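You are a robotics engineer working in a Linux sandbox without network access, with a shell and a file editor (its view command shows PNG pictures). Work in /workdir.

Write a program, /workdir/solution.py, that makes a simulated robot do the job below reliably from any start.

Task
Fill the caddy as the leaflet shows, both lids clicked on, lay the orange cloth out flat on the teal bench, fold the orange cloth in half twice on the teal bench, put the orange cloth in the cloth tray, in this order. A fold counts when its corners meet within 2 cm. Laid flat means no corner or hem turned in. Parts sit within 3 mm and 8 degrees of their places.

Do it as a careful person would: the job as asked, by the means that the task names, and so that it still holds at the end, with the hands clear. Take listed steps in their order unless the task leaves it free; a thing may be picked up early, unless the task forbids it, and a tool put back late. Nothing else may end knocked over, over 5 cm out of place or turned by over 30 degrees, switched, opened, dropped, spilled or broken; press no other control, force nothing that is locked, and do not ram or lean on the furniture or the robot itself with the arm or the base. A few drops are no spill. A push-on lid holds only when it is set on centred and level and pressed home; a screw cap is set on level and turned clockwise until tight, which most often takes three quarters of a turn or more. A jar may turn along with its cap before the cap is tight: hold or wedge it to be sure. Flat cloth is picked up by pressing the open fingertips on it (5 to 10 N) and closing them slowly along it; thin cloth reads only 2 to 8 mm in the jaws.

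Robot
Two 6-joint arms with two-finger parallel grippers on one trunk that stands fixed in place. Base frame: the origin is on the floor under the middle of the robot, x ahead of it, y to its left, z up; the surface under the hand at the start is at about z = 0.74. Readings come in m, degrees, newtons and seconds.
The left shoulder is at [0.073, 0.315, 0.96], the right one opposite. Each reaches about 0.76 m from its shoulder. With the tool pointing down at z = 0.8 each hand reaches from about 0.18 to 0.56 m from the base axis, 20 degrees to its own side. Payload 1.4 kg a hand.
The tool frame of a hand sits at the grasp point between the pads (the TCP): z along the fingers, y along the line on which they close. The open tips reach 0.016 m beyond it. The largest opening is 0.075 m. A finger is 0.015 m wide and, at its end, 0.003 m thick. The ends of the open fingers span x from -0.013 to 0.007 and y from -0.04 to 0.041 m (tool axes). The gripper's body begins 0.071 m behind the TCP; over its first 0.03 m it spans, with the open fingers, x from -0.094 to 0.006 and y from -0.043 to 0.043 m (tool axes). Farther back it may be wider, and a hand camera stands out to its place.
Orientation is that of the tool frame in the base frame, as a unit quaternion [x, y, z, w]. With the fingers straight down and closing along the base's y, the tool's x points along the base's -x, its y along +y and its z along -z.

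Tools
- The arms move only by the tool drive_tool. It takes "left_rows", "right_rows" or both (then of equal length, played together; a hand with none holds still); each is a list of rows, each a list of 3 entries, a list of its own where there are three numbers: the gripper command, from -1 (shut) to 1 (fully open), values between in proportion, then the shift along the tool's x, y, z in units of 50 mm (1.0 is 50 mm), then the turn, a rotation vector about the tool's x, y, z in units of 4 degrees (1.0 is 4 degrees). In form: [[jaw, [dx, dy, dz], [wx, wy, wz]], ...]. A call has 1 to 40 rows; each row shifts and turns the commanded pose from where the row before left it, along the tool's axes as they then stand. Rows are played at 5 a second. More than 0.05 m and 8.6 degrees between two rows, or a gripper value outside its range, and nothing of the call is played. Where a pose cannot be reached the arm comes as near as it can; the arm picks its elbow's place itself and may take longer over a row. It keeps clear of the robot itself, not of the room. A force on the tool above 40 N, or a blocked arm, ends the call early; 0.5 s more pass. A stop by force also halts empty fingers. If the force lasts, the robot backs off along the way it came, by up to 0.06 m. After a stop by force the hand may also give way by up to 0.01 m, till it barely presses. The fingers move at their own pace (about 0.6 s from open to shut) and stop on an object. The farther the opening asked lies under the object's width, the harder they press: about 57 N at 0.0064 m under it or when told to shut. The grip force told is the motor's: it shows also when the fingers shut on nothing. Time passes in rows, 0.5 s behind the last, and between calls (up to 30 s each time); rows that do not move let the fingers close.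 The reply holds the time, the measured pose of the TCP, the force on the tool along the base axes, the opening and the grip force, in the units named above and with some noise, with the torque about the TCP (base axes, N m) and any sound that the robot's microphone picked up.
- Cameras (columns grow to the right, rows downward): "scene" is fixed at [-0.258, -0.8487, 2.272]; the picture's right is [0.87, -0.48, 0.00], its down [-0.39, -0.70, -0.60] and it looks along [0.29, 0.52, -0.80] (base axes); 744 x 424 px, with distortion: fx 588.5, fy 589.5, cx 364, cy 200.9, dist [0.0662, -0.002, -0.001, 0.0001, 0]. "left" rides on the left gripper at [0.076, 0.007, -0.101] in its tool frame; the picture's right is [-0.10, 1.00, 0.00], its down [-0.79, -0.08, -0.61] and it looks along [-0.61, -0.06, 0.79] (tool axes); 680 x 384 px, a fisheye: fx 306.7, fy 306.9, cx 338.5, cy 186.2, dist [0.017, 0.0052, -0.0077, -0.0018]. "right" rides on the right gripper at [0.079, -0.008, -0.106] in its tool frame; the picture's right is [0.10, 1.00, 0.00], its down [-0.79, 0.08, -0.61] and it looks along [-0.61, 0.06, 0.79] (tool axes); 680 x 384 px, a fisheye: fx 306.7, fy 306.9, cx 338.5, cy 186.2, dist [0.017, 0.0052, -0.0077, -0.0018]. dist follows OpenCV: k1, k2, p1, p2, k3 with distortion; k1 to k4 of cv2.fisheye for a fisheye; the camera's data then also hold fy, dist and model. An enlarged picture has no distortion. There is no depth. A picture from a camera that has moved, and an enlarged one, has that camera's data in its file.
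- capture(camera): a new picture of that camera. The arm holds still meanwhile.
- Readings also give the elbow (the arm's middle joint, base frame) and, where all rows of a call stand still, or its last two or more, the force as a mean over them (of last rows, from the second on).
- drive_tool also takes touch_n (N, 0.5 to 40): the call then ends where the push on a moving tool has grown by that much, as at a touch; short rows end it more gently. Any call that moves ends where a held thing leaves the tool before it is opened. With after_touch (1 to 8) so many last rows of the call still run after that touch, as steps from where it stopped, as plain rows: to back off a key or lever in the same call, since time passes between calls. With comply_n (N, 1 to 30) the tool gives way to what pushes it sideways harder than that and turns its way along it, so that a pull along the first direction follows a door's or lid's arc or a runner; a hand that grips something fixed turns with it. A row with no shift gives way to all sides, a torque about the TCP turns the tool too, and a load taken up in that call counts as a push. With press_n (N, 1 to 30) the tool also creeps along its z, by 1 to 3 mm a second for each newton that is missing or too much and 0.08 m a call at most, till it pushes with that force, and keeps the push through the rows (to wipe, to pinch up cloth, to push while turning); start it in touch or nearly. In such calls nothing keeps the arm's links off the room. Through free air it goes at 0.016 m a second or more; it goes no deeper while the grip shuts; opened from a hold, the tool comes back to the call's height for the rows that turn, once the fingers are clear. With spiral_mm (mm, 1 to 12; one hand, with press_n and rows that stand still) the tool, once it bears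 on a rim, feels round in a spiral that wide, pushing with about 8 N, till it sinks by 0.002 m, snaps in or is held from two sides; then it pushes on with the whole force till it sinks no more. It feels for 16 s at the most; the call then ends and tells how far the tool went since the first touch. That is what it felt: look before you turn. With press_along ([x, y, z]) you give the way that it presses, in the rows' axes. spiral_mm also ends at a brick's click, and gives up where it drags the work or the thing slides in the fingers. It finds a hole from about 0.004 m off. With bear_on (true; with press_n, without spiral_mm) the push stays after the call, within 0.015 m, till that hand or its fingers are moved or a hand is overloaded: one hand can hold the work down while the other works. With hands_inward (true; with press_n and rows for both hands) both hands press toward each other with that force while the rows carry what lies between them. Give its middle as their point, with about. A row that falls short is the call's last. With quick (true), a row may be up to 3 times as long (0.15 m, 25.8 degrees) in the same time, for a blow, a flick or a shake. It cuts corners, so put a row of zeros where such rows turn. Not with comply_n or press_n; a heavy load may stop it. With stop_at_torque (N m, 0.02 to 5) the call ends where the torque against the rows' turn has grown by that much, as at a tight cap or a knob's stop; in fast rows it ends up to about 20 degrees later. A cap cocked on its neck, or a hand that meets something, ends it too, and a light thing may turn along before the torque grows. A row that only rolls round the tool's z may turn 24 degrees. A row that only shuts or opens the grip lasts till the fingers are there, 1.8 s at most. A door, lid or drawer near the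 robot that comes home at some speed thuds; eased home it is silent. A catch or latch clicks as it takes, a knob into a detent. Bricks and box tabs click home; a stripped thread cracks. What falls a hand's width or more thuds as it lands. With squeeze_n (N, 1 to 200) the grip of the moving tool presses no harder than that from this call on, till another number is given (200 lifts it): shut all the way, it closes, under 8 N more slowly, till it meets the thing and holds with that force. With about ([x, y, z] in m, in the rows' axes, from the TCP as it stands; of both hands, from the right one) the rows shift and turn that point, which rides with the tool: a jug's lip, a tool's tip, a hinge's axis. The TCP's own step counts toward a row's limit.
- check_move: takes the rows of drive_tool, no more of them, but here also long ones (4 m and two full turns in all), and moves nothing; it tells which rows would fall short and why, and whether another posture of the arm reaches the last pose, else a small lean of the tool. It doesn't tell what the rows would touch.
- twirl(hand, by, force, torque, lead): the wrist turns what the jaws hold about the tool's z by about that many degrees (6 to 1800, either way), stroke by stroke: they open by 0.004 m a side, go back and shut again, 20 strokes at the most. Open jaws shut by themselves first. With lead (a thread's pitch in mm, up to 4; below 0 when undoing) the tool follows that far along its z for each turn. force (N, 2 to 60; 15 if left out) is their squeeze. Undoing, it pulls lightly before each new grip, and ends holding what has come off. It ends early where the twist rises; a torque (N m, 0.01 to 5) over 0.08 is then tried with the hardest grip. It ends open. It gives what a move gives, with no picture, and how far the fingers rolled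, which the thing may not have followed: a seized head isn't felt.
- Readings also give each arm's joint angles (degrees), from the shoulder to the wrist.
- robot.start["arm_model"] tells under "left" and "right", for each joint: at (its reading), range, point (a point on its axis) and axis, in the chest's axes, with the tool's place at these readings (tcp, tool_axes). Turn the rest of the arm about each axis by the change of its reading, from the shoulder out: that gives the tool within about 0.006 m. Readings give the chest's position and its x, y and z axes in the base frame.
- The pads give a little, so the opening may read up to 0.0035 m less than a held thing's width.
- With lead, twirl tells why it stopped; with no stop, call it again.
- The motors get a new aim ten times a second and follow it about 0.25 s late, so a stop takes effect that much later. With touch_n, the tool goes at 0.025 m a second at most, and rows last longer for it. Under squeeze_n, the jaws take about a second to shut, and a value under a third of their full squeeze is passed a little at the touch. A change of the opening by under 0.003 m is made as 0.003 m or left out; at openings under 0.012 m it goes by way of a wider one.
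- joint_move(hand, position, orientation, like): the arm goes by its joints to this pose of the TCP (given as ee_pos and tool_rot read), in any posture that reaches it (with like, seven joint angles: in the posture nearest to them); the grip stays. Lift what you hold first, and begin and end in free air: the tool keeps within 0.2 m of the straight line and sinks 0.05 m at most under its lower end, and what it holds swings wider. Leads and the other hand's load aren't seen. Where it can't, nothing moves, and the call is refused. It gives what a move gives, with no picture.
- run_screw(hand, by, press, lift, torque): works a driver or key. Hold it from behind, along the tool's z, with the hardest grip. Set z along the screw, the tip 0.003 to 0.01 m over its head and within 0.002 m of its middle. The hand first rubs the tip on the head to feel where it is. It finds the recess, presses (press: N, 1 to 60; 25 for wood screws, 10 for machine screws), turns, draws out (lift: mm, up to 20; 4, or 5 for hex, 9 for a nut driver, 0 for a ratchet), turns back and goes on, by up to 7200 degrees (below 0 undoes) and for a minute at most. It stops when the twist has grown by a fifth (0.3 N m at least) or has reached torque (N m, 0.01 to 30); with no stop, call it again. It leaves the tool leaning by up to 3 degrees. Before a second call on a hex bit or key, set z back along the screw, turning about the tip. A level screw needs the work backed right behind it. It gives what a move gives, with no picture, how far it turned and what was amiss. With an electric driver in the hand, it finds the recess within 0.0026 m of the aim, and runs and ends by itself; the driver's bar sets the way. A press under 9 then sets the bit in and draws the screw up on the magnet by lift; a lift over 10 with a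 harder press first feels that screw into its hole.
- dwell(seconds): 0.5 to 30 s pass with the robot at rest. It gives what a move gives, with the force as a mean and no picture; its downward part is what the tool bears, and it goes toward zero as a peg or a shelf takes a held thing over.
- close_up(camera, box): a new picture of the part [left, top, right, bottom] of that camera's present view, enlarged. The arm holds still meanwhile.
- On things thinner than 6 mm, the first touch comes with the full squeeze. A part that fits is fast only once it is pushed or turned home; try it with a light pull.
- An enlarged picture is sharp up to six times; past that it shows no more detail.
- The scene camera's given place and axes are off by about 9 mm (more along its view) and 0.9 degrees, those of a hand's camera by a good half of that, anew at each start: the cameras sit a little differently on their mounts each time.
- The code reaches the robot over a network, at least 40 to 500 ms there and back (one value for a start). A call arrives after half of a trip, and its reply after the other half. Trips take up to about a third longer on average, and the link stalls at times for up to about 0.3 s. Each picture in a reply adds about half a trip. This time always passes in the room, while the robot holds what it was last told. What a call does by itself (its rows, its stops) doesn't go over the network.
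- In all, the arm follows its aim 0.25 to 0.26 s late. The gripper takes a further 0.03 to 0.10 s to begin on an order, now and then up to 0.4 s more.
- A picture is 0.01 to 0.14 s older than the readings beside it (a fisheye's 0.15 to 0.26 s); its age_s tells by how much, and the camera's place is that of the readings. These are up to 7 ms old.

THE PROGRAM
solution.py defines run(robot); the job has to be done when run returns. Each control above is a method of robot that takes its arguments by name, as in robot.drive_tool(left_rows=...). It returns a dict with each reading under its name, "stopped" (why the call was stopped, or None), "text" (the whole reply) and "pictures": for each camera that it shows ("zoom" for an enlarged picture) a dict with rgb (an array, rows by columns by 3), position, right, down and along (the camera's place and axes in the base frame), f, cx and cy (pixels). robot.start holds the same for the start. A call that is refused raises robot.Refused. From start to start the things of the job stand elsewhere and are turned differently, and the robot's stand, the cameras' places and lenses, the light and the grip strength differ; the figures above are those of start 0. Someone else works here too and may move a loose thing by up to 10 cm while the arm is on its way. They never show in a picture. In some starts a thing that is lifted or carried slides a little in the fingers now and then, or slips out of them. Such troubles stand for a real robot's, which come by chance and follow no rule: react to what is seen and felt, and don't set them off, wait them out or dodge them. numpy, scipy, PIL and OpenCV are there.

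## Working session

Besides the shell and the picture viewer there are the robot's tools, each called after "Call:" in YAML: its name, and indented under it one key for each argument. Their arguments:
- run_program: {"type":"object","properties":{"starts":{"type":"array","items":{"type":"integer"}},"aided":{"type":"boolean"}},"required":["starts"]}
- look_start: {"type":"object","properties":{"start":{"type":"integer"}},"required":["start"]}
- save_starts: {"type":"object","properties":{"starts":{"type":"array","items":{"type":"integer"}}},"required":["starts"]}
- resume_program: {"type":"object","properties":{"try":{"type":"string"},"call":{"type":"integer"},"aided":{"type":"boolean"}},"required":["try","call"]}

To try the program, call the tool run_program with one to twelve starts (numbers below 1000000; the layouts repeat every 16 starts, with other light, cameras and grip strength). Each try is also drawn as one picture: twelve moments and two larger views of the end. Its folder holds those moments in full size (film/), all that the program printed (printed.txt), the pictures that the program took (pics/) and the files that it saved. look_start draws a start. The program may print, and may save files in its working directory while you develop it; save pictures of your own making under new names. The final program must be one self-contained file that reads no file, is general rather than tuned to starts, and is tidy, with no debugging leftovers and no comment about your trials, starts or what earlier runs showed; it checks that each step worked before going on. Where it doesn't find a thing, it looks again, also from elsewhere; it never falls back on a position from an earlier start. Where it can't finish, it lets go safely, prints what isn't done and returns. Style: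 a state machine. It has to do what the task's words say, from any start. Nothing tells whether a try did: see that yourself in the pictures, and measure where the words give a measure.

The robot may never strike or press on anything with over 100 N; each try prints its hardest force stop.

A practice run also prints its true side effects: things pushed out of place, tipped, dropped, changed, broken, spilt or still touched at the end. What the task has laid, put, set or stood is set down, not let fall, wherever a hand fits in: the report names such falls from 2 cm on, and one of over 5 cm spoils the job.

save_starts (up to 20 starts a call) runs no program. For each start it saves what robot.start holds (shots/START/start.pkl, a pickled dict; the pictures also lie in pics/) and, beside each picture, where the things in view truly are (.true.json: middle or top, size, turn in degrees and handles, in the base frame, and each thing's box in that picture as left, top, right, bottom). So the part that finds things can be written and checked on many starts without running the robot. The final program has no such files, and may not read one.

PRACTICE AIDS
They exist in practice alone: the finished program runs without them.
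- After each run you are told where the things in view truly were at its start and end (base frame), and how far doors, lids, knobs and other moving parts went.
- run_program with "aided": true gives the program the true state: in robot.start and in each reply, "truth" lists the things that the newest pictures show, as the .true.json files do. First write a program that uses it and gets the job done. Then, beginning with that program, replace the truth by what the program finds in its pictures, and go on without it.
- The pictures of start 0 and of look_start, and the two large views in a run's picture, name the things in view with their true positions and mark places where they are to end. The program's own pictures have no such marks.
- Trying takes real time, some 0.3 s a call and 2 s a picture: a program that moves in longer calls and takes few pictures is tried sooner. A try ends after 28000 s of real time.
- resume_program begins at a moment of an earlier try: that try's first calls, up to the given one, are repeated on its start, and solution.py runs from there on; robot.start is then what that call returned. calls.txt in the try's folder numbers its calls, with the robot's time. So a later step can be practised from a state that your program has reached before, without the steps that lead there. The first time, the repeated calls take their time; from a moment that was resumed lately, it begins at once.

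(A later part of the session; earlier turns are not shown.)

```bash
cd /workdir/src; cat p8_job.py
```

```text
# --------------------------------------------------------- the state machine

STEPS = ("fill the caddy", "lay the cloth out flat", "fold the cloth twice", "put the cloth in the tray")
MOST_VISITS = {"calibrate": 3, "find_part": 5, "insert_part": 18, "inspect_cloth": 70, "spread_cloth": 25,
               "drag_cloth": 45, "fold_once": 8, "inspect_packet": 16, "take_packet": 8, "recover_cloth": 25}
SETBACKS = (Trouble, ValueError, IndexError, cv2.error)
SEARCH = ((0, 0), (0.12, 0), (0, 0.15), (0, -0.25))


class Job:
    """Each state does one thing, checks it and returns the state that follows. A setback leads to a recovery state."""

    def __init__(self, robot):
        self.hands = Hands(robot)
        self.caddy, self.cloth = Caddy(self.hands), Cloth(self.hands)
        self.steps_done, self.visits = 0, Counter()
        self.part, self.attempts = None, 0
        self.middle = self.shape = self.crease = None
        self.drags = self.misses = 0
        self.scraped = self.folded = False

    def run(self, state):
        while state is not None:
            name = state.__name__
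            self.visits[name, self.part] += 1
            if self.visits[name, self.part] > MOST_VISITS.get(name, 12):
                print(f"Giving up: {name} has been tried too often.")
                state = self.finish
            try:
                state = state()
            except SETBACKS as setback:
                print(f"{name}: {setback}")
                state = self.recover_cloth if self.steps_done else self.recover_part if self.part else self.calibrate

    def calibrate(self):
        self.hands.calibrate()
        return self.choose_part

    def choose_part(self):
        self.part = next((name for name in PARTS if name not in self.caddy.seated), None)
        self.attempts = 0
        if self.part is None:
            self.hands.maps.pop("cloth", None)
            self.steps_done, self.middle = 1, self.cloth.site
            return self.inspect_cloth
        return self.take_part if self.part in self.caddy.parts.poses else self.find_part

    def find_part(self):
        self.caddy.survey()
        if self.part in self.caddy.parts.poses:
            return self.take_part
        if PARTS[self.part].on == "caddy" and self.caddy.sits(self.part):
            self.caddy.seated.append(self.part)
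            return self.choose_part
        raise Trouble(f"the {self.part} was not found")

    def take_part(self):
        self.caddy.take(self.part)
        return self.carry_part

    def carry_part(self):
        self.caddy.carry(self.part)
        return self.set_part_down if self.caddy.spot else self.insert_part

    def set_part_down(self):
        self.caddy.set_down(self.part)
        return self.take_part

    def insert_part(self):
        if self.caddy.insert(self.part, self.attempts):
            return self.release_part
        self.attempts += 1
        if self.attempts < 6:
            return self.insert_part
        self.attempts = 0
        self.caddy.divert(self.part)
        return self.carry_part

    def release_part(self):
        """Let go of a part that was felt to go home. Should it not show there, see whether it has come out again."""
        caddy, part = self.caddy, self.part
        caddy.let_go(part, caddy.seat(part).pose)
        if not caddy.sits(part):
            caddy.survey()
            if part in caddy.parts.poses:
                return self.take_part
            print(f"The {part} was felt to go home, but could not be made out in its place.")
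        caddy.seated.append(part)
        caddy.parts.note(part, caddy.seat(part).pose)
        return self.choose_part

    def recover_part(self):
        self.caddy.withdraw(self.part)
        return self.carry_part if self.caddy.holds(self.part) else self.find_part

    def find_cloth(self):
        """Look where the cloth was left; after each look in vain, somewhere else."""
        self.misses += 1
        self.shape = self.cloth.see(self.middle + vec(SEARCH[(self.misses - 1) % len(SEARCH)], 0))
        self.middle, self.misses = self.cloth.site, 0
        return self.shape

    def inspect_cloth(self):
        """Decide by the cloth's outline whether it is flat, wants smoothing, or has to be taken up and spread."""
        self.steps_done, self.folded = 1, False
        shape = self.find_cloth()
        uneven, near = shape.unevenness(), shape.is_near()
        placed = near and shape.middles[1, 1] > self.cloth.tray.p[1] + 0.135
        blunt = shape.bluntness.max() > 0.0115 + 0.001 * self.visits["scrape_corner", None]
        if placed and self.drags and not blunt and uneven < min(0.045 + 0.0015 * self.visits["inspect_cloth", None], 0.07):
            self.steps_done = 2
            return self.fold_once
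        if blunt and near and self.drags >= 2 and uneven < 0.1 and not shape.is_narrow() and not self.scraped:
            return self.scrape_corner
        stuck = shape.is_narrow() or near and (self.drags >= 4 or self.drags >= 2 and uneven > 0.1)
        return self.spread_cloth if stuck or shape.area < 0.68 * CLOTH ** 2 else self.drag_cloth

    def spread_cloth(self):
        self.middle, self.drags, self.scraped = self.cloth.spread(self.shape), 0, False
        return self.inspect_cloth

    def scrape_corner(self):
        self.drags, self.scraped = 0, True
        self.cloth.scrape(self.shape)
        return self.inspect_cloth

    def drag_cloth(self):
        self.drags += 1
        self.middle = self.cloth.drag(self.shape, self.shape.is_near())
        return self.inspect_cloth

    def fold_once(self):
        self.drags = 0
        self.crease = self.cloth.fold_once(self.shape)
        return self.fold_again

    def fold_again(self):
        self.middle, self.folded = self.cloth.fold_twice(*self.crease), True
        return self.inspect_packet

    def inspect_packet(self):
        """A packet that is out of square is spread and folded anew."""
        shape = self.find_cloth()
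        self.middle = shape.centre
        if not shape.is_quarter(0.002 * (self.visits["fold_again", None] - 1)):
            print("The cloth's corners do not meet.")
            return self.inspect_cloth
        self.steps_done = 4 if self.cloth.in_tray(shape) else 3
        return self.finish if self.steps_done == 4 else self.take_packet

    def take_packet(self):
        self.cloth.take_packet(self.shape)
        return self.stow_packet

    def stow_packet(self):
        self.middle = self.cloth.tray.p
        self.cloth.stow()
        return self.inspect_packet

    def recover_cloth(self):
        self.cloth.put_down()
        return self.inspect_packet if self.folded else self.inspect_cloth

    def finish(self):
        """Set down whatever is still held, take the hands clear and tell what is left undone."""
        with suppress(*SETBACKS):
            if self.part and self.caddy.holds(self.part):
                self.caddy.divert(self.part)
                self.caddy.carry(self.part)
                self.caddy.set_down(self.part)
            elif 0 < self.steps_done < len(STEPS):
                self.cloth.put_down()
        with suppress(*SETBACKS):
            self.hands.park(self.hands.left, self.hands.right)
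        undone = STEPS[self.steps_done:]
        print("Not done: " + "; ".join(undone) + "." if undone else "The job is done.")


def run(robot):
    job = Job(robot)
    job.run(job.calibrate)
```

```bash
cd /workdir/src; cat p7_cloth.py
```

```text
# --------------------------------------------------------------------- cloth

CLOTH = 0.305
UNSAG = 0.6
ZONE = Plan((0.13, -0.65), (0.8, 0.5), 0.002)
LONG_LAY = ((0.347, 0.31), (0.317, 0.28), (0.062, 0.045), (0.027, 0.033), (0.0, 0.025))
SHORT_LAY = ((0.24, 0.175, 40), (0.21, 0.14, 35), (0.15, 0.115, 25), (0.035, 0.025, 8), (0.0, 0.012, 0))
STOW = ((0.24, 0.03), (0.2, 0.045), (0.1, 0.045), (0.02, 0.025), (0, 0.016))
GRASP = (0.037, 0.053, 0.008, 0.014)
CORNER = (0.031, 0.056, 0.042)
FAN = ((-90, 0.06, 0), (-65, 0.075, 0), (-40, 0.065, 0), (-20, 0.05, 0), (0, 0.04, 0), (20, 0.035, -18), (40, 0.03, -35),
       (62, 0.024, -35))


def farthest(points, way):
    """The end of an outline in a direction."""
    return points[np.argsort(points @ towards(way))[-3:]].mean(0)


def sharpest(outline, point):
    """The smallest angle that an outline makes near a point, between arms of 12 mm."""
    angles = []
    for i in np.flatnonzero(norm(outline - point) < 0.012):
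        others = np.roll(outline, -i, 0) - outline[i]
        others = others[norm(others) > 0.012]
        angles.append(np.degrees(np.arccos(np.clip(unit(others[:3].mean(0)) @ unit(others[-3:].mean(0)), -1, 1))))
    return min(angles)


class Shape:
    """The cloth's outline from above. Its tips and sides count from the near left corner and the near side."""

    def __init__(self, outline):
        self.outline = on_bench(outline)
        self.area = cv2.contourArea(np.float32(outline))
        quads = on_bench(list(itertools.combinations(cv2.convexHull(np.float32(outline))[:, 0].astype(float), 4)))
        tips = quads[cross(quads[:, 2] - quads[:, 0], quads[:, 3] - quads[:, 1])[:, 2].argmax()]
        self.tips = np.roll(tips, -np.argmin((tips + np.roll(tips, -1, 0))[:, 0]), 0)
        lines = []
        for i, (a, b) in enumerate(zip(self.tips, np.roll(self.tips, -1, 0))):
            length, out = norm(b - a), cross(unit(b - a), UP)
            part, bulge = (self.outline - a) @ (b - a) / length ** 2, (self.outline - a) @ out
            middle = (np.abs(part - 0.5) < 0.33) & (bulge > -0.04)
            if middle.sum() < 5:
                raise Trouble("the cloth's outline is not clear")
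            slope, offset = np.polyfit(part[middle], bulge[middle], 1)
            lines.append((a + out * offset, b - a + out * slope))
        self.corners = np.array([a + u * cross(b - a, v)[2] / cross(u, v)[2]
                                 for (a, u), (b, v) in zip(lines, lines[-1:] + lines)])
        self.middles = (self.corners + np.roll(self.corners, -1, 0)) / 2
        self.lengths = norm(self.corners - np.roll(self.corners, -1, 0))
        self.centre = self.corners.mean(0)
        self.spans = ((self.outline - self.centre) @ unit(self.corners - self.centre).T).max(0)
        self.bluntness = norm(self.corners - self.centre) - self.spans

    def within(self, tip, depth):
        """A point that far inside a tip."""
        return tip + unit(self.outline[norm(self.outline - tip) < 0.04].mean(0) - tip) * depth

    def unevenness(self):
        """By what share the outline falls short of the whole square."""
        return max(1 - self.spans.min() / self.spans.max(), 1 - self.lengths.min() / self.lengths.max(),
                   1.01 - self.area / CLOTH ** 2)

    def is_near(self):
        return self.centre[0] < 0.455

    def is_narrow(self):
        """Whether the left or the right hem is turned in."""
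        return self.lengths[::2].mean() < min(self.lengths[1::2].mean(), CLOTH) - 0.014

    def is_quarter(self, slack):
        """Whether the outline is the square that two good folds leave."""
        return 0.23 < self.area / CLOTH ** 2 < 0.275 + slack and 0.139 - slack < self.lengths.min() and self.lengths.max() < 0.163 + slack


class Cloth:
    """Spreads, folds and stows the cloth."""

    def __init__(self, hands):
        self.hands = hands
        self.both = self.left, self.right = hands.left, hands.right
        self.last_held, self.misses = None, 0

    @property
    def tray(self):
        return self.hands.survey.pose_of("tray")

    @property
    def site(self):
        """The middle of the free stretch of bench between tray and caddy."""
        return vec(np.clip(self.tray.p[0] + 0.01, 0.39, 0.43), self.tray.p[1] + 0.305, BENCH_Z)

    def _viewpoint(self, arm, target, alone):
        side, other = np.sign(arm.chain.base[1]), self.both[arm is self.left]
        for lean, distance, yaw in itertools.product((5, 10, 15, 20, 25, 30, 40), (0.44, 0.40), (55, 70, 40, 20, 0)):
            goal = self.hands.viewing(arm, target, pointing(-side * yaw, lean), distance, down=24)
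            balls = arm.balls(goal)
            room = apart(balls, other.balls(other.pose)) - 0.03 if alone else (balls[:, 1] - target[1]) * side - BALL_RADII
            if arm.comfortable(goal) and np.all(room > 0):
                return goal
        raise Trouble("there is no view of the cloth")

    @staticmethod
    def _outline(plan, pictures, z=BENCH_Z + 0.002):
        """The largest patch that some picture shows orange and none shows as bench or tray."""
        orange, teal, blue = (np.max([plan.view(picture, picture.colour(name), z) for picture in pictures], 0) > 0.5
                              for name in ("orange", "teal", "blue"))
        outlines = cv2.findContours(np.uint8(orange & ~teal & ~blue), cv2.RETR_EXTERNAL, cv2.CHAIN_APPROX_NONE)[0]
        outline = max(outlines, key=cv2.contourArea, default=None)
        if outline is None or cv2.contourArea(outline) * plan.cell ** 2 < 0.02 ** 2:
            raise Trouble("the cloth was not found")
        return plan.place(outline[:, 0, ::-1])

    def see(self, target):
        """The cloth's shape, from pictures with the fingers open and shut."""
        hands, arms = self.hands, self.both if target[1] > self.tray.p[1] + 0.1 else [self.right]
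        hands.travel({arm: self._viewpoint(arm, target, len(arms) == 1) for arm in arms}, 0.88, jaws=OPEN, rest=1)
        pictures = [hands.look(arm) for arm in arms]
        hands.grip(arms, 0.0)
        return Shape(self._outline(ZONE, pictures + [hands.look(arm) for arm in arms]))

    def approach(self, spots, opening):
        """Bring the fingertips close over their (point, yaw); gives the stances in which they will touch."""
        hands = self.hands
        stances = hands.stances({arm: Stance(point + UP * 0.001, yaw) for arm, (point, yaw) in spots.items()}, opening, 0.03)
        overs = hands.stances({arm: stance._replace(tip=tipped(*stance).p - tipped(*stance).R[:, 2] * 0.05)
                               for arm, stance in stances.items()}, opening)
        hands.travel({arm: tipped(*stance) for arm, stance in overs.items()}, 0.86, jaws=opening, rest=1)
        return stances

    def touch_down(self, stances, force):
        hands, goals = self.hands, {arm: tipped(*stance) for arm, stance in stances.items()}
        hovers = {arm: shifted(goal, UP * 0.012) for arm, goal in goals.items()}
        hands.straight(hovers, 0.012, rest=1)
        hands.settle(hovers, 0.0015, 2)
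        hands.straight(goals, 0.004)
        hands.push({arm: -force * UP for arm in stances})

    def pinch(self, stances, force=6):
        """Press the open fingertips on the cloth and close them along it."""
        self.touch_down(stances, force)
        self.shut(stances, int(max(arm.jaw for arm in stances) / 0.005) + 1, force)

    def shut(self, arms, rows, force):
        """Close the fingers to the end, although the cloth may shift in them and stop the call."""
        hands = self.hands
        for _ in range(5):
            if hands.grip(arms, 0.0, rows) and hands.grip(arms, 0.0, 2):
                break
            loose, rows = [arm for arm in arms if arm.name in (hands.reply["stopped"] or "")], 4
            if loose:
                hands.push({arm: -force * UP for arm in loose})
        self.check_hold(arms)

    @staticmethod
    def check_hold(arms):
        if any(not 0.0008 < arm.width < 0.02 for arm in arms):
            raise Trouble("the cloth is not in the fingers")

    def rise(self, arms, height=0.07):
        self.hands.sweep({arm: [arm.stance._replace(tip=arm.stance.tip + UP * height)] for arm in arms})

    def release(self, arms, opening=0.04):
        self.hands.grip(arms, opening, 4)
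        self.rise(arms)

    def line(self):
        """The middle, the heading and the length of the line from the right fingertips to the left."""
        left, right = (arm.stance.tip for arm in self.both)
        return (left + right) / 2, heading(left - right), norm(left - right)

    def swing(self, stops, length, step=0.015):
        """Carry the line between the hands through stops: (its middle, its heading, the two hands' yaws, their roll)."""
        self.hands.sweep({arm: [Stance(middle + towards(way) * length * side, yaws[i], 0, roll) for middle, way, yaws, roll in stops]
                          for i, (arm, side) in enumerate(zip(self.both, (0.5, -0.5)))}, step, rest=1)
        self.check_hold(self.both)

    def hoist(self, top, way, yaws, roll, length):
        """Lift the cloth off the bench, then turn it in the air."""
        middle, first, _ = self.line()
        held, spin = np.array([arm.stance.yaw for arm in self.both]), np.degrees(wrapped(np.radians(way - first)))
        aloft = vec((middle + top)[:2] / 2, top[2] - 0.25 * (top[2] - BENCH_Z))
        self.swing([(middle + UP * 0.05, first, held, 0.2 * roll), (aloft, first, held, 0.7 * roll)]
                   + [(top, first + spin * part, held + (yaws - held) * part, roll) for part in (1 / 3, 2 / 3, 1)], length, 0.02)

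    def _hem_holds(self, shape):
        """Ways to hold one side by its ends, the best first: a long side, not the one last held, that needs little turning."""
        options = []
        for side, away in itertools.product(range(4), (False, True)):
            ends, mirror = shape.tips[[(side + away) % 4, (side + 1 - away) % 4]], -1 if away else 1
            spin = np.degrees(wrapped(np.radians(90 - heading(ends[0] - ends[1]))))
            spots = {arm: (shape.within(end, CORNER[0] + (0, -0.01, 0.008)[self.misses % 3]), yaw * mirror - spin / 2)
                     for arm, end, yaw in zip(self.both, ends, (-45, 45))}
            if abs(spin) < 100:
                length = min(norm(ends[0] - ends[1]), CLOTH - 0.005)
                cost = (0.0002 if shape.is_narrow() else 0.0006) * abs(spin) - length + 0.12 * (side == self.last_held)
                options.append((cost + 0.005 * (side == 1) + 0.002 * away, side, spots, spin, away))
        return sorted(options, key=lambda option: option[0])

    def spread(self, shape):
        """Take up one side by its ends, stretch it, and lay the cloth down by drawing it over the bench."""
        for _, side, spots, spin, away in self._hem_holds(shape):
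            with suppress(Trouble):
                stances = self.approach(spots, CORNER[1])
                break
        else:
            raise Trouble("there is no way to take up the cloth")
        self.last_held, self.misses = side, self.misses + 1
        self.pinch(stances)
        self.last_held, self.misses, mirror = (2, 0, -1) if away else (0, 0, 1)
        yaws = np.clip([arm.stance.yaw + spin for arm in self.both], -100, 100)
        top, easy, length = self.site + UP * 0.32, np.array([-30.0, 30.0]) * mirror, self.line()[2]
        self.hoist(top, 90, easy, 0, length)
        while length < CLOTH - CORNER[2] and length - self.line()[2] < 0.01:
            length = min(length + 0.024, CLOTH - CORNER[2])
            self.swing([(top, 90, easy, 0)], length, 0.02)
        middle = vec(0.475, self.site[1:]) if away else self.site
        self.swing([(middle + vec((back - 0.137) * mirror, 0, height), 90, easy if height > 0.1 else yaws, 0)
                    for back, height in LONG_LAY], self.line()[2])
        self.release(self.both)
        return middle

    def drag(self, shape, away):
        """Press on the far or the near corners and pull them along and apart: what is turned under behind unrolls."""
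        hands, leading, trailing = self.hands, *([[3, 2], [0, 1]][::1 if away else -1])
        spots = [shape.within(tip, 0.022) for tip in shape.tips[leading]]
        veer = 2 * (shape.spans[trailing] - 0.5 * shape.spans[leading]) @ [1, -1]
        middle = vec(0.63 if away else 0.285, self.site[1] + (np.clip(veer, -0.015, 0) if away else np.clip(veer, 0, 0.04)), BENCH_Z)
        half = min(norm(spots[0] - spots[1]) + 0.04, CLOTH - 0.022) / 2
        stances = self.approach({arm: (spot, hands.bearing(arm, spot)) for arm, spot in zip(self.both, spots)}, 0.0)
        self.touch_down(stances, 3)
        hands.sweep({arm: [stances[arm]._replace(tip=middle + vec(0, side, 0.001), lean=0)]
                     for arm, side in zip(self.both, (half, -half))}, 0.012, press=3, rest=1)
        self.rise(self.both, 0.05)
        return middle + vec(-0.135 if away else 0.135, 0, 0)

    def scrape(self, shape):
        """Press on the bluntest corner and slide inward, which unrolls what is turned under there."""
        hands, corner = self.hands, int(shape.bluntness.argmax())
        arm, way = self.both[corner in (1, 2)], unit(shape.centre - shape.corners[corner])
        spot = shape.centre - way * (shape.spans[corner] - 0.006)
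        hands.park(self.both[arm is self.left])
        stance = self.approach({arm: (spot, hands.bearing(arm, spot))}, 0.0)[arm]
        for stroke in range(2):
            start = stance._replace(tip=stance.tip + way * 0.012 * stroke)
            self.touch_down({arm: start}, 4)
            hands.sweep({arm: [start._replace(tip=start.tip + way * 0.028)]}, 0.006, press=4, rest=1)
            self.rise([arm], 0.03)

    def check_flaps(self, arm, outward):
        """Make sure that a pinch has taken the cloth evenly, and that neither corner beside it is turned in."""
        picture, tip, flaps = self.hands.look(arm), on_bench(arm.stance.tip), []
        for side in (-90, 90):
            near = tip + towards(outward + side) * 0.138 + towards(outward) * 0.014
            outline = on_bench(self._outline(Plan(near[:2] - 0.06, near[:2] + 0.06, 0.001), [picture]))
            corner = farthest(outline, outward + side / 2)
            flaps.append(((corner - tip) @ towards(outward + side), sharpest(outline, corner)))
        self.flaps = lengths, angles = np.transpose(flaps)
        if arm.width > 0.0045 or lengths.min() < 0.126 or np.ptp(lengths) > 0.016:
            raise Trouble("the cloth has bunched at the fingers")
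        if angles.max() > 125:
            raise Trouble("a corner of the cloth is turned in")

    def fold_once(self, shape):
        """Hang the cloth from the ends of its middle line and lay it down double. The right hand keeps its hold."""
        ends = shape.middles[[3, 1]] - unit(shape.middles[2] - shape.middles[0]) * 0.001
        ends += unit(ends[::-1] - ends) * 0.012
        self.left.strictness = self.right.strictness = 4
        stances = self.approach({arm: (end, heading(ends[1] - ends[0])) for arm, end in zip(self.both, ends)}, 0.05)
        self.pinch({arm: stance._replace(roll=-UNSAG) for arm, stance in stances.items()})
        self.left.strictness = self.right.strictness = 1
        for arm, outward in zip(self.both, (ends[0] - ends[1], ends[1] - ends[0])):
            self.check_flaps(arm, heading(outward))
        yaws, length = np.array([-90, -90]), self.line()[2] + 0.003
        crease = np.maximum(self.site - vec(CLOTH / 4, 0, 0), [0.335, -1, 0])
        stops = [(crease + vec(back, 0, height), 90, yaws, roll) for back, height, roll in SHORT_LAY]
        self.hoist(*stops[0], length)
        self.swing(stops[1:], length, 0.012)
        middle, _, length = self.line()
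        self.release([self.left])
        return on_bench(middle), length / 2

    def lead(self, held):
        """Move the held end of the crease exactly to a place just over the lower half."""
        hands, right = self.hands, self.right
        goal = tipped(*hands.stances({right: Stance(held, 82, 0, FAN[-1][2])}, 0.0)[right])
        hands.straight({right: goal}, 0.008, rest=1)
        hands.settle({right: goal}, 0.0015, 3, vec(0, 0, TIP))
        self.check_hold([right])

    def _overhead(self, target):
        """A pose of the left hand that looks steeply down on a point and leaves the right one room to go on."""
        left, right = self.both
        others = right.balls(stacked([right.pose, tipped(*right.stance._replace(tip=right.stance.tip + [-0.06, 0.03, 0], yaw=82))]))
        for slant, distance, yaw, roll in itertools.product((0, 6, 12, 20, 30), (0.36, 0.42), (-90, -60, -115), (25, 10, 40)):
            goal = self.hands.viewing(left, target, pointing(yaw, slant - 20, roll), distance, 20, -roll)
            if left.comfortable(goal) and apart(left.balls(goal), others).min() > 0.03:
                return goal
        raise Trouble("there is no view of the cloth's corners")

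    def fold_twice(self, pivot, radius):
        """Turn the right half over like a fan, until its free corner comes to lie on that of the left half."""
        hands, left, right, near = self.hands, self.left, self.right, pivot + vec(0.138, CLOTH / 2, 0)
        plan = Plan(near[:2] - [0.07, 0.13], near[:2] + [0.11, 0.06], 0.001)
        hands.park(left)
        right.strictness = 3
        hands.sweep({right: [Stance(pivot + towards(way) * np.sqrt((radius - 0.005) ** 2 - height ** 2) + UP * height, way, 0, roll)
                             for way, height, roll in FAN]}, 0.01, rest=1)
        self.check_hold([right])
        hands.travel({left: self._overhead(near + vec(0.015, -0.025, 0))}, jaws=OPEN, rest=1)
        outline = on_bench(self._outline(plan, [hands.look(left)], BENCH_Z + 0.006))
        under = farthest(outline[norm(outline - near) < 0.035], 45)
        if norm(under - near) > 0.025:
            raise Trouble("the first fold is askew")
        self.lead(pivot + towards(78) * radius + UP * FAN[-1][1])
        for short in (0.011, 0.0):
            outline = on_bench(self._outline(plan, [hands.look(left)], BENCH_Z + 0.007))
            beyond = outline[outline[:, 0] > under[0] + 0.004]
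            if not len(beyond):
                break
            miss = under + vec(short, 0.003 - 0.8 * short, 0) - farthest(beyond, 40)
            if norm(miss) > 0.04 + 3 * short:
                raise Trouble("the upper half of the cloth has not turned over cleanly")
            held = on_bench(right.stance.tip) + vec(miss[0], miss[1] + 0.8 * miss[0], FAN[-1][1])
            self.lead(vec(held[0], pivot[1] + np.clip(held[1] - pivot[1], radius - 0.02, radius + 0.016), held[2]))
        self.release([right])
        left.strictness = right.strictness = 1
        return (pivot + under) / 2

    def take_packet(self, packet):
        """Pin the packet with one finger while the other, tilted down on the bench, pushes the last crease up to it."""
        hands, right = self.hands, self.right
        side = int(np.argmin(packet.middles[:, 1]))
        out = heading(cross(packet.corners[(side + 1) % 4] - packet.corners[side], UP)) % 360
        spot = packet.middles[side] - towards(out) * GRASP[0]
        hands.park(self.left)
        right.strictness = 4
        stance = self.approach({right: (spot + towards(out) * GRASP[1] / 2, out - 270)}, GRASP[1])[right]
        right.strictness = 1
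        openings = np.linspace(GRASP[1], 0, 12)
        steps = np.minimum(GRASP[2], 0.3 * openings)
        rolls = np.degrees(np.arcsin(GRASP[2] / np.maximum(openings, GRASP[2] / 0.3)))
        leads = np.minimum(np.arange(12) / 2, 1) * GRASP[3]
        first, *rest = (stance._replace(tip=spot + towards(out) * (opening / 2 - lead) + UP * (step / 2 + 0.001), roll=roll)
                        for opening, step, roll, lead in zip(openings, steps, rolls, leads))
        self.touch_down({right: first}, 4)
        hands.follow({right: [right.joints_for(tipped(*stance)) for stance in rest]}, openings[1:], press=4)
        self.shut([right], 2, 4)

    def stow(self):
        """Draw the held packet over the rim into the tray."""
        right, way = self.right, 270 + np.degrees(wrapped(4 * turn_of(self.tray.R)[2]) / 4)
        held, end = right.stance, self.tray.p + towards(way) * 0.062
        stops = [Stance(end - towards(way) * back + UP * height, way - 270, 0, 10) for back, height in STOW
                 if back <= max((end - held.tip) @ towards(way), 0)]
        self.hands.sweep({right: [held._replace(tip=held.tip + UP * 0.015)] + stops}, 0.012, rest=1)
        self.check_hold([right])
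        self.release([right], 0.03)

    def in_tray(self, packet):
        return np.abs(to_local(self.tray, packet.outline)[:, :2]).max() < FIXTURES["tray"].half[0] - 0.004

    def put_down(self):
        """Lay what the hands still hold on the bench, and let go."""
        hands = self.hands
        self.left.strictness = self.right.strictness = 1
        holders = [arm for arm in self.both if arm.laden and arm.stance.tip[2] > BENCH_Z + 0.05]
        with suppress(Trouble):
            if len(holders) == 1:
                hands.park(self.both[holders[0] is self.left])
            if holders:
                middle = np.mean([arm.stance.tip for arm in holders], 0)
                hands.sweep({arm: [Stance(self.site + vec(back - 0.11, arm.stance.tip[1] - middle[1], height), arm.stance.yaw)
                                   for back, height in LONG_LAY if height < middle[2] - BENCH_Z] for arm in holders})
        for arm in self.both:
            hands.regain(arm)
        hands.grip(self.both, 0.04, 4)
        for arm in sorted(self.both, key=lambda arm: -arm.pose.p[2]):
            with suppress(Trouble):
                hands.park(arm)
```

```bash
cd /workdir/src; cat p0_head.py p1_arm.py
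```

```text
"""Fill the cleaning caddy, then flatten the cloth, fold it twice and put it in the tray."""
import itertools
import re
from collections import Counter, namedtuple
from contextlib import suppress

import cv2
import numpy as np
from scipy.linalg import block_diag
from scipy.ndimage import gaussian_filter1d
from scipy.spatial.transform import Rotation

BENCH_Z = 0.74
HANDS = ("left", "right")
OPEN = 0.075
TIP = 0.015
UP = np.array([0.0, 0.0, 1.0])


class Trouble(Exception):
    """A step did not work; the state machine decides whether to try again."""


# ------------------------------------------------------------------ geometry

Pose = namedtuple("Pose", "p R")
Stance = namedtuple("Stance", "tip yaw lean roll", defaults=(0.0, 0.0))


def vec(*parts):
    return np.hstack(parts).astype(float)


def norm(v):
    return np.linalg.norm(v, axis=-1)


def unit(v):
    v = np.asarray(v, float)
    return v / (norm(v)[..., None] + 1e-12)


def dot(a, b):
    return (a * b).sum(-1)


def cross(a, b):
    return a[..., [1, 2, 0]] * b[..., [2, 0, 1]] - a[..., [2, 0, 1]] * b[..., [1, 2, 0]]


def spun(axis, angle, v):
    """Vectors turned about unit axes."""
    cos, sin = np.cos(angle)[..., None], np.sin(angle)[..., None]
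    return v * cos + cross(axis, v) * sin + axis * dot(axis, v)[..., None] * (1 - cos)


def turn(rotvec):
    return cv2.Rodrigues(np.asarray(rotvec, float))[0]


def turn_of(matrix):
    return Rotation.from_matrix(matrix).as_rotvec()


def squared_up(matrix):
    u, _, v = np.linalg.svd(matrix)
    return u @ v


def angle_about(axis, a, b):
    return np.arctan2(dot(axis, cross(a, b)), dot(a, b) - dot(a, axis) * dot(b, axis))


def wrapped(angle):
    return (angle + np.pi) % (2 * np.pi) - np.pi


def heading(v):
    return np.degrees(np.arctan2(v[1], v[0]))


def towards(degrees):
    angle = np.radians(degrees)
    return np.stack([np.cos(angle), np.sin(angle), 0 * angle], -1)


def on_bench(xy):
    xy = np.asarray(xy)[..., :2]
    return np.concatenate([xy, np.full_like(xy[..., :1], BENCH_Z)], -1)


def pointing(yaw=0.0, lean=0.0, roll=0.0):
    """Tool axes: the camera looks along yaw; the fingers lean that way, and roll to its left."""
    yaw, lean, roll = np.broadcast_arrays(yaw, lean, roll)
    across, down = (spun(towards(yaw), np.radians(roll), v) for v in (towards(yaw + 90), -UP))
    along = spun(across, -np.radians(lean), down)
    return np.stack([cross(across, along), across, along], -1)


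def tipped(tip, yaw, lean, roll=0.0):
    """The tool's pose with the lowest edge of its fingertips at a point."""
    rot, edge = pointing(yaw, lean, roll), 0.006 * np.clip(np.asarray(lean) / 10, -1, 1)
    return Pose(tip - rot[..., 2] * TIP - rot[..., 0] * edge[..., None], rot)


def stance_of(pose):
    _, across, along = pose.R.T
    yaw = heading(cross(across, UP))
    lean, roll = np.degrees(np.arcsin(np.clip([along @ towards(yaw), across[2]], -1, 1)))
    return Stance(pose.p - tipped(0, yaw, lean, roll).p, yaw, lean, roll)


def stacked(poses):
    return Pose(*map(np.array, zip(*poses)))


def picked(poses, which):
    return Pose(poses.p[which], poses.R[which])


def shifted(pose, by):
    return Pose(pose.p + by, pose.R)


def between(a, b, part):
    return Pose(a.p + (b.p - a.p) * part, a.R @ turn(turn_of(a.R.T @ b.R) * part))


def to_world(pose, points):
    return pose.p + np.asarray(points) @ pose.R.T


def carried(poses, points):
    """Where each of several poses takes the same points."""
    return poses.p[..., None, :] + points @ np.swapaxes(poses.R, -1, -2)


def to_local(pose, points):
    return (np.asarray(points) - pose.p) @ pose.R


def joint(outer, inner):
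    """A pose that is given in the axes of another."""
    return Pose(to_world(outer, inner.p), outer.R @ inner.R)


def relative(outer, pose):
    return Pose(to_local(outer, pose.p), outer.R.T @ pose.R)


def upright(point):
    return Pose(point, np.eye(3))

# ---------------------------------------------------------------------- arms

JOINTS = [0, 1, 3, 4, 5, 6]
LIMIT_MARGIN = np.radians(3.0)
HAND_MASS_CENTRE = np.array([-0.04, 0.0, -0.12])
STIFFNESS = np.array([80.0, 80.0, 80.0, 10.0, 10.0, 10.0])
BACKMOST_SHOULDER = np.radians(-26)
LEAST_BEND = np.radians(15)
RUN_UP = np.radians([0.4, 1.3, 1.8, 1.8, 1.0, 1.0])
HAND_BALLS = np.array([(0, 0, 0), (-0.044, 0.035, -0.08), (-0.044, -0.035, -0.08), (-0.044, 0, -0.166),
                       (0.078, 0, -0.115)])
BALL_RADII = np.array([0.025, 0.054, 0.054, 0.078, 0.05, 0.075, 0.07, 0.075, 0.082])
PLATFORM_EDGE = np.array([0.16, 0.87])


def apart(first, second):
    """The gap between two arms, given the middles of their balls."""
    return (norm(first[..., None, :] - second[..., None, :, :]) - BALL_RADII - BALL_RADII[:, None]).min((-1, -2))


class Chain:
    """Kinematics of one arm: a turret, three parallel pitch joints and a two-axis wrist."""

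    def __init__(self, model, chest):
        self.at = np.radians(model["at"])[JOINTS]
        self.low, self.high = np.radians(model["range"])[JOINTS].T
        self.points = np.array(model["point"])[JOINTS] + chest
        self.axes = unit(np.array(model["axis"])[JOINTS])
        self.tool = Pose(np.array(model["tcp"]) + chest, squared_up(np.array(model["tool_axes"]).T))
        self.wrist = self.points[5] + self.axes[5] * ((self.points[4] - self.points[5]) @ self.axes[5])
        self.radial = cross(self.axes[1], UP)
        self.base = self.points[0]
        self.upper, self.fore = (self._in_plane(link) for link in np.diff(self.points[1:4], axis=0))
        self.low[1:3] = BACKMOST_SHOULDER, self.at[2] - np.angle(self.fore / self.upper) + LEAST_BEND

    def frames(self, q):
        """The tool's pose, and a point on and the direction of each joint's axis."""
        rot, shift, points, axes = np.eye(3), np.zeros(3), [], []
        for point, axis, angle in zip(self.points, self.axes, q - self.at):
            points.append(rot @ point + shift)
            axes.append(rot @ axis)
            step = turn(axis * angle)
            shift, rot = shift + rot @ (point - step @ point), rot @ step
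        return Pose(rot @ self.tool.p + shift, rot @ self.tool.R), np.array(points), np.array(axes)

    def forward(self, q):
        return self.frames(q)[0]

    def jacobian(self, q, at=None):
        pose, points, axes = self.frames(q)
        return np.vstack([np.cross(axes, (pose.p if at is None else at) - points).T, axes.T])

    def _in_plane(self, v):
        return v[..., 2] + 1j * dot(v, self.radial)

    def links(self, q):
        """Where the elbow and the forearm's end are, for one or many sets of joint angles."""
        swing, first, second = np.moveaxis(q - self.at, -1, 0)[:3]
        elbow = spun(self.axes[1], first, self.points[2] - self.points[1]) + self.points[1] - self.base
        end = spun(self.axes[1], first + second, self.points[3] - self.points[2]) + elbow
        return [self.base + spun(self.axes[0], swing, point) for point in (elbow, end)]

    def inverse(self, pose):
        """Elbow-up joint angles for one or many poses; beyond reach the elbow comes out straight."""
        pitch_axis, tool = self.axes[1], self.tool
        wrist = pose.p + pose.R @ to_local(tool, self.wrist) - self.base
        swing = angle_about(UP, self.radial, wrist)
        wrist, back, along = (spun(UP, -swing, v) for v in (wrist, pose.R[..., 0], pose.R[..., 2]))
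        tilt_axis = np.sign(self.axes[4] @ cross(pitch_axis, tool.R[:, 2])) * unit(cross(pitch_axis, along))
        pitch = angle_about(pitch_axis, self.axes[4], tilt_axis)
        link, tool_back, tool_along, roll_axis = (spun(pitch_axis, pitch, v) for v in (
            self.points[3] - self.wrist, tool.R[:, 0], tool.R[:, 2], self.axes[5]))
        span = self._in_plane(self.base + wrist + link - self.points[1])
        cosine = (abs(self.upper) ** 2 + abs(span) ** 2 - abs(self.fore) ** 2) / (2 * abs(self.upper) * abs(span))
        elbow = abs(self.upper) * span / abs(span) * np.exp(-1j * np.arccos(np.clip(cosine, -1, 1)))
        first, second = np.angle(elbow / self.upper), np.angle((span - elbow) / self.fore)
        tilt = angle_about(tilt_axis, tool_along, along)
        roll = angle_about(spun(tilt_axis, tilt, roll_axis), spun(tilt_axis, tilt, tool_back), back)
        q = self.at + np.stack([swing * self.axes[0][2], first, second - first, pitch - second, tilt, roll], -1)
        middle = (self.low + self.high) / 2
        return middle + wrapped(q - middle)

    def room(self, q):
        return np.minimum(q - self.low, self.high - q).min(-1)

    def refine(self, q, pose, spread=0.001):
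        """Joint angles near q that fit a read pose."""
        for _ in range(2):
            now, jac = self.forward(q), self.jacobian(q)
            weight = 1 / vec([1e-4] * 3, [spread] * 3)
            miss = vec(pose.p - now.p, turn_of(pose.R @ now.R.T)) * weight
            jac = jac * weight[:, None]
            q = q + np.linalg.solve(jac.T @ jac + np.eye(6) / 0.001 ** 2, jac.T @ miss)
        return q


class Arm:
    """One arm: its readings, the pose it was last told, its friction and its calibration."""

    strictness = 1.0

    def __init__(self, name, start):
        self.name = name
        self.chain = Chain(start["arm_model"][name], np.array(start["chest position"]))
        self.q = self.chain.at.copy()
        self.told = self.chain.tool
        self.jaw = self.width = start[name + "_width"]
        self.force = np.zeros(3)
        self.squeeze = 0.0
        self.drag = np.radians([[0.35, 1.1, 0.8, 0.8, 0.8, 0.8]]) * [[-1], [1]]
        self.way = np.zeros(6)
        self.astray = False
        self.errors = np.zeros(13)
        camera = Picture(start["pictures"][name]).pose
        self.mount = Pose(to_local(self.chain.tool, camera.p), self.chain.tool.R.T @ camera.R)

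    def read(self, reply):
        name = self.name
        if name + "_ee_pos" not in reply:
            return
        pose = Pose(np.array(reply[name + "_ee_pos"]), Rotation.from_quat(reply[name + "_tool_rot"]).as_matrix())
        self.q = self.chain.refine(np.radians(reply[name + "_joint angles"])[JOINTS], pose)
        self.width = reply[name + "_width"]
        self.squeeze = reply[name + "_finger_force"]
        self.force = np.array(reply.get(name + "_mean force", reply[name + "_force"]))

    def error_basis(self, q, pose):
        """How the joints' true angles depend on their errors: offsets, the elbow's sag and the turret's scale."""
        chain = self.chain
        lever = pose.p + pose.R @ HAND_MASS_CENTRE - chain.links(q)[0]
        basis = np.tile(np.eye(6, 8), q.shape[:-1] + (1, 1))
        basis[..., 2, 6] = dot(cross(lever, -UP), spun(chain.axes[0], q[..., 0] - chain.at[0], chain.axes[2]))
        basis[..., 0, 7] = q[..., 0]
        return basis

    def true_pose(self, q, errors):
        """The errors are eight of the joints, then the shift and the tilt of the arm's foot."""
        tool = self.chain.forward(q + self.error_basis(q, self.chain.forward(q)) @ errors[:8])
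        foot, tilt = self.chain.base, turn(vec(errors[11:], 0))
        return Pose(foot + errors[8:11] + tilt @ (tool.p - foot), tilt @ tool.R)

    def error_jacobian(self, q):
        pose = self.chain.forward(q)
        swivel = np.cross(np.eye(3), pose.p - self.chain.base).T
        foot = np.block([[np.eye(3), swivel], [np.zeros((3, 3)), np.eye(3)]])
        return np.hstack([self.chain.jacobian(q) @ self.error_basis(q, pose), foot[:, :5]])

    @property
    def pose(self):
        return self.true_pose(self.q, self.errors)

    @property
    def stance(self):
        return stance_of(self.pose)

    @property
    def laden(self):
        return self.width > self.jaw + 0.0008 and self.jaw < 0.001

    def solve(self, pose):
        """The readings at which the tool truly has a pose, or each of many."""
        foot, tilt = self.chain.base, turn(vec(self.errors[11:], 0))
        pose = Pose(foot + (pose.p - foot - self.errors[8:11]) @ tilt, tilt.T @ pose.R)
        q = self.chain.inverse(pose)
        return q - self.error_basis(q, pose) @ self.errors[:8]

    def reaches(self, pose, margin=LIMIT_MARGIN):
        return self.chain.room(self.solve(pose)) >= margin

    def balls(self, pose):
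        """The middles of balls that enclose hand and forearm."""
        elbow, end = (point[..., None, :] for point in self.chain.links(self.solve(pose)))
        return np.concatenate([carried(pose, HAND_BALLS), end + (elbow - end) * [[0], [0.28], [0.56], [0.85]]], -2)

    def comfortable(self, pose, sag=0.0):
        """Whether poses are well in reach and, even if commanded that much lower, clear of the robot's platform."""
        beyond = np.maximum(self.balls(pose)[..., ::2] - PLATFORM_EDGE - [0, sag], 0)
        return self.reaches(pose, 2 * LIMIT_MARGIN) & np.all(norm(beyond) > BALL_RADII - 0.005, -1)

    def joints_for(self, pose):
        if not self.reaches(pose, 0.0):
            raise Trouble(f"the {self.name} hand cannot reach {np.round(pose.p, 3)}")
        return self.solve(pose)

    @property
    def lag(self):
        return self.chain.refine(self.chain.inverse(self.told), self.told) - self.q

    def commands(self, path, share=1.0):
        """Joint commands that lead each moving joint by its friction."""
        lead, before, out = self.lag.clip(*self.drag), self.q, []
        for q in path:
            moving = np.abs(q - before) > np.radians(0.025)
            way = np.sign(q - before)
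            drag = np.where(way > 0, self.drag[1], self.drag[0])
            lead = np.where(moving, drag * share, lead)
            self.way = np.where(moving, way, self.way)
            before = np.where(moving, q, before)
            out.append(q + lead if self.chain.room(q + lead) > 0 else q)
        return out

    def effort(self, q, force, point=(0, 0, TIP)):
        """The lead of the joints that makes a point of the tool push with a force."""
        return self.chain.jacobian(q, to_world(self.chain.forward(q), point))[:3].T @ force / STIFFNESS

    def learn(self, before):
        """Take the lag of the joints that have just slid as their friction."""
        lag = self.lag
        for joint, moved in enumerate(self.q - before):
            if moved * self.way[joint] > np.radians(0.08) and abs(lag[joint]) < np.radians(3):
                side = int(moved > 0)
                gain = 0.8 if abs(moved) < np.radians(3) else 0.3
                self.drag[side, joint] += gain * (lag[joint] - self.drag[side, joint])
        self.drag.sort(axis=0)


class Motion:
    """Moves the arms in true coordinates and takes pictures."""

    def __init__(self, robot):
        self.robot = robot
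        self.arms = {name: Arm(name, robot.start) for name in HANDS}
        self.reply, self.snaps = robot.start, 0

    def call(self, control, **arguments):
        try:
            reply = getattr(self.robot, control)(**arguments)
        except self.robot.Refused as refusal:
            raise Trouble(f"{control} was refused: {refusal}") from refusal
        for arm in self.arms.values():
            arm.read(reply)
        self.reply = reply
        self.snaps += bool(re.search(r"heard:.*(snap|click)", reply["text"]))
        return reply

    def play(self, tracks, **options):
        """Play lists of (commanded pose, opening), one for each arm. True if all of it ran."""
        count = max(len(track) for track in tracks.values())
        tracks = {arm: [(arm.told, arm.jaw)] + track + track[-1:] * (count - len(track))
                  for arm, track in tracks.items()}
        steps = {arm: [track[0]] for arm, track in tracks.items()}
        for i in range(count):
            pairs = {arm: track[i:i + 2] for arm, track in tracks.items()}
            size = max(max(norm(b.p - a.p) / 0.049, norm(turn_of(a.R.T @ b.R)) / np.radians(8.4))
                       for (a, _), (b, _) in pairs.values())
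            parts = int(size) + 1
            for arm, ((a, _), (b, jaw)) in pairs.items():
                steps[arm] += [(between(a, b, (k + 1) / parts), jaw) for k in range(parts)]
        total = len(next(iter(steps.values()))) - 1
        return all(self._drive({arm: track[i:i + 41] for arm, track in steps.items()}, options)
                   for i in range(0, total, 40))

    def _drive(self, tracks, options):
        rows = {arm.name + "_rows": [[float(np.clip(2 * jaw / OPEN - 1, -1, 1)),
                                      (to_local(a, b.p) / 0.05).round(7).tolist(),
                                      (np.degrees(turn_of(a.R.T @ b.R)) / 4).round(7).tolist()]
                                     for (a, _), (b, jaw) in zip(track, track[1:])]
                for arm, track in tracks.items()}
        reply = self.call("drive_tool", **rows, **options)
        cut = reply["stopped"] or "out of reach" in reply["text"]
        row = re.search(r"row (\d+)", reply["stopped"] or reply["text"]) if cut else None
        for arm, track in tracks.items():
            last = min(int(row.group(1)), len(track) - 1) if row else len(track) - 1
            arm.told, arm.jaw = track[last]
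            if "row's line" in reply["text"]:
                along = unit(arm.told.p - track[last - 1][0].p)
                arm.told = shifted(arm.told, along * ((arm.chain.forward(arm.q).p - arm.told.p) @ along))
            elif cut:
                arm.told = between(track[last - 1][0], arm.told, 0.5)
            arm.astray |= bool(cut)
        if "now the measured one" in reply["text"]:
            for arm in self.arms.values():
                arm.told, arm.astray = arm.chain.forward(arm.q), False
        return not cut

    def follow(self, paths, jaws=None, share=1.0, rest=0, press=0.0, **options):
        """Take the arms through lists of joint readings, one a row, with the fingertips pressing down so hard."""
        tracks, befores = {}, {}
        for arm, path in paths.items():
            self.regain(arm)
            openings = np.broadcast_to(arm.jaw if jaws is None else jaws, len(path))
            track = [(arm.chain.forward(q + arm.effort(q, -press * UP)), jaw)
                     for q, jaw in zip(arm.commands(path, share), openings)]
            tracks[arm], befores[arm] = track + track[-1:] * rest, arm.q
        done = self.play(tracks, **options)
        if done and not press:
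            for arm, before in befores.items():
                arm.learn(before)
        return done

    @staticmethod
    def paces(length, step):
        """Parts of a way, one a row, that start and end gently."""
        count = int(np.ceil(length / step)) or 1
        weights = np.minimum(np.minimum(np.arange(1, count + 3), np.arange(count + 2, 0, -1)), 3.0)
        if count < 3:
            weights = np.ones(count)
        return np.cumsum(weights) / weights.sum()

    def through(self, ways, step, **options):
        """Move at an even pace through lists of joint readings, equally many for each arm."""
        knots = {arm: np.array([arm.q, *way]) for arm, way in ways.items()}
        lengths = [np.maximum(norm(np.diff([arm.chain.forward(q).p for q in way], axis=0)),
                              0.25 * np.abs(np.diff(way, axis=0)).max(1)) for arm, way in knots.items()]
        marks = vec(0, np.cumsum(np.max(lengths, 0) + 1e-6))
        parts = self.paces(marks[-1], step) * marks[-1]
        return self.follow({arm: np.column_stack([np.interp(parts, marks, joint) for joint in way.T])
                            for arm, way in knots.items()}, **options)

    def straight(self, goals, step=0.02, **options):
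        """Move the tools along straight lines, cutting past what is out of reach on the way."""
        ways = {}
        for arm, goal in goals.items():
            poses = [between(arm.pose, goal, part) for part in np.arange(1, 8) / 8]
            way = np.array([arm.q, *map(arm.solve, poses), arm.joints_for(goal)])
            known = np.flatnonzero(vec(1, arm.chain.room(way[1:]) >= 0))
            ways[arm] = np.column_stack([np.interp(range(1, 9), known, joint) for joint in way[known].T])
        return self.through(ways, step, **options)

    def settle(self, goals, within=0.0005, tries=5, point=np.zeros(3)):
        """Creep on until a point of each tool is where the goals have it."""
        for _ in range(tries):
            paths = {}
            for arm, goal in goals.items():
                now = arm.pose
                if (norm(to_world(now, point) - to_world(goal, point)) > within
                        or norm(turn_of(goal.R @ now.R.T)) > np.radians(0.2) + within * 8):
                    paths[arm] = [arm.joints_for(goal)]
            if not paths or not self.follow(paths, share=0.95, rest=1):
                return

    def edge_in(self, arm, goal, onward, point, tries):
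        """Come to a pose with each joint sliding as it will when the tool goes on from there, so that friction repeats."""
        self.regain(arm)
        q = arm.joints_for(goal)
        way = arm.solve(shifted(goal, onward)) - q
        side, joints = (way > 0).astype(int), np.arange(6)
        start = q - np.sign(way) * np.maximum(np.abs(way), RUN_UP)
        for _ in range(tries):
            lead = arm.drag[side, joints]
            back = start + arm.drag[1 - side, joints]
            knots = arm.q + arm.lag, back, back, start + lead, q + lead + 0.15 * (start - q), q + lead, q + lead
            parts = int(4 + norm(arm.pose.p - goal.p) / 0.01), 2, 2, 6, 3, 1
            path = np.vstack([np.linspace(a, b, count + 1)[1:] for a, b, count in zip(knots, knots[1:], parts)])
            if not self.play({arm: [(arm.chain.forward(command), arm.jaw) for command in path]}):
                raise Trouble(f"a move was stopped: {self.reply['stopped'] or 'out of reach'}")
            arm.drag[side, joints] += 0.7 * (arm.lag - lead)
            miss = to_world(arm.pose, point) - to_world(goal, point)
            if norm(miss * [1, 1, 0.3]) < 0.0007:
                break

    def go_on(self, arm, shift, step):
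        """Move on the way that the joints are sliding, with the same lead."""
        lead, pose = arm.lag, arm.pose
        return self.play({arm: [(arm.chain.forward(arm.solve(shifted(pose, shift * part)) + lead), arm.jaw)
                                for part in self.paces(norm(shift), step)]})

    def regain(self, arm):
        """In free air, make sure of the commanded pose after a call that was cut short."""
        if arm.astray:
            now, arm.astray = arm.chain.forward(arm.q), False
            with suppress(Trouble):
                self.call("joint_move", hand=arm.name, position=now.p.tolist(),
                          orientation=Rotation.from_matrix(now.R).as_quat().tolist())
                arm.told = now

    def push(self, loads, point=(0, 0, TIP), rows=3, **options):
        """Lead each tool from where it stands so that a point of it presses with a force."""
        return self.play({arm: [(arm.chain.forward(arm.q + arm.lag + arm.effort(arm.q, force, point) * share), arm.jaw)
                                for share in np.arange(1, rows + 1) / rows] for arm, force in loads.items()}, **options)

    def grip(self, arms, opening, rows=1, drift=np.zeros(3), **options):
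        """Open or shut the fingers, evenly over some rows, while the hands drift."""
        return self.play({arm: [(shifted(arm.told, drift * part), arm.jaw + (opening - arm.jaw) * part)
                                for part in np.arange(1, rows + 1) / rows] for arm in arms}, **options)

    def picture(self, camera, box=None):
        if box is None:
            return Picture(self.call("capture", camera=camera)["pictures"][camera])
        return Picture(self.call("close_up", camera=camera, box=[int(v) for v in box])["pictures"]["zoom"])
```

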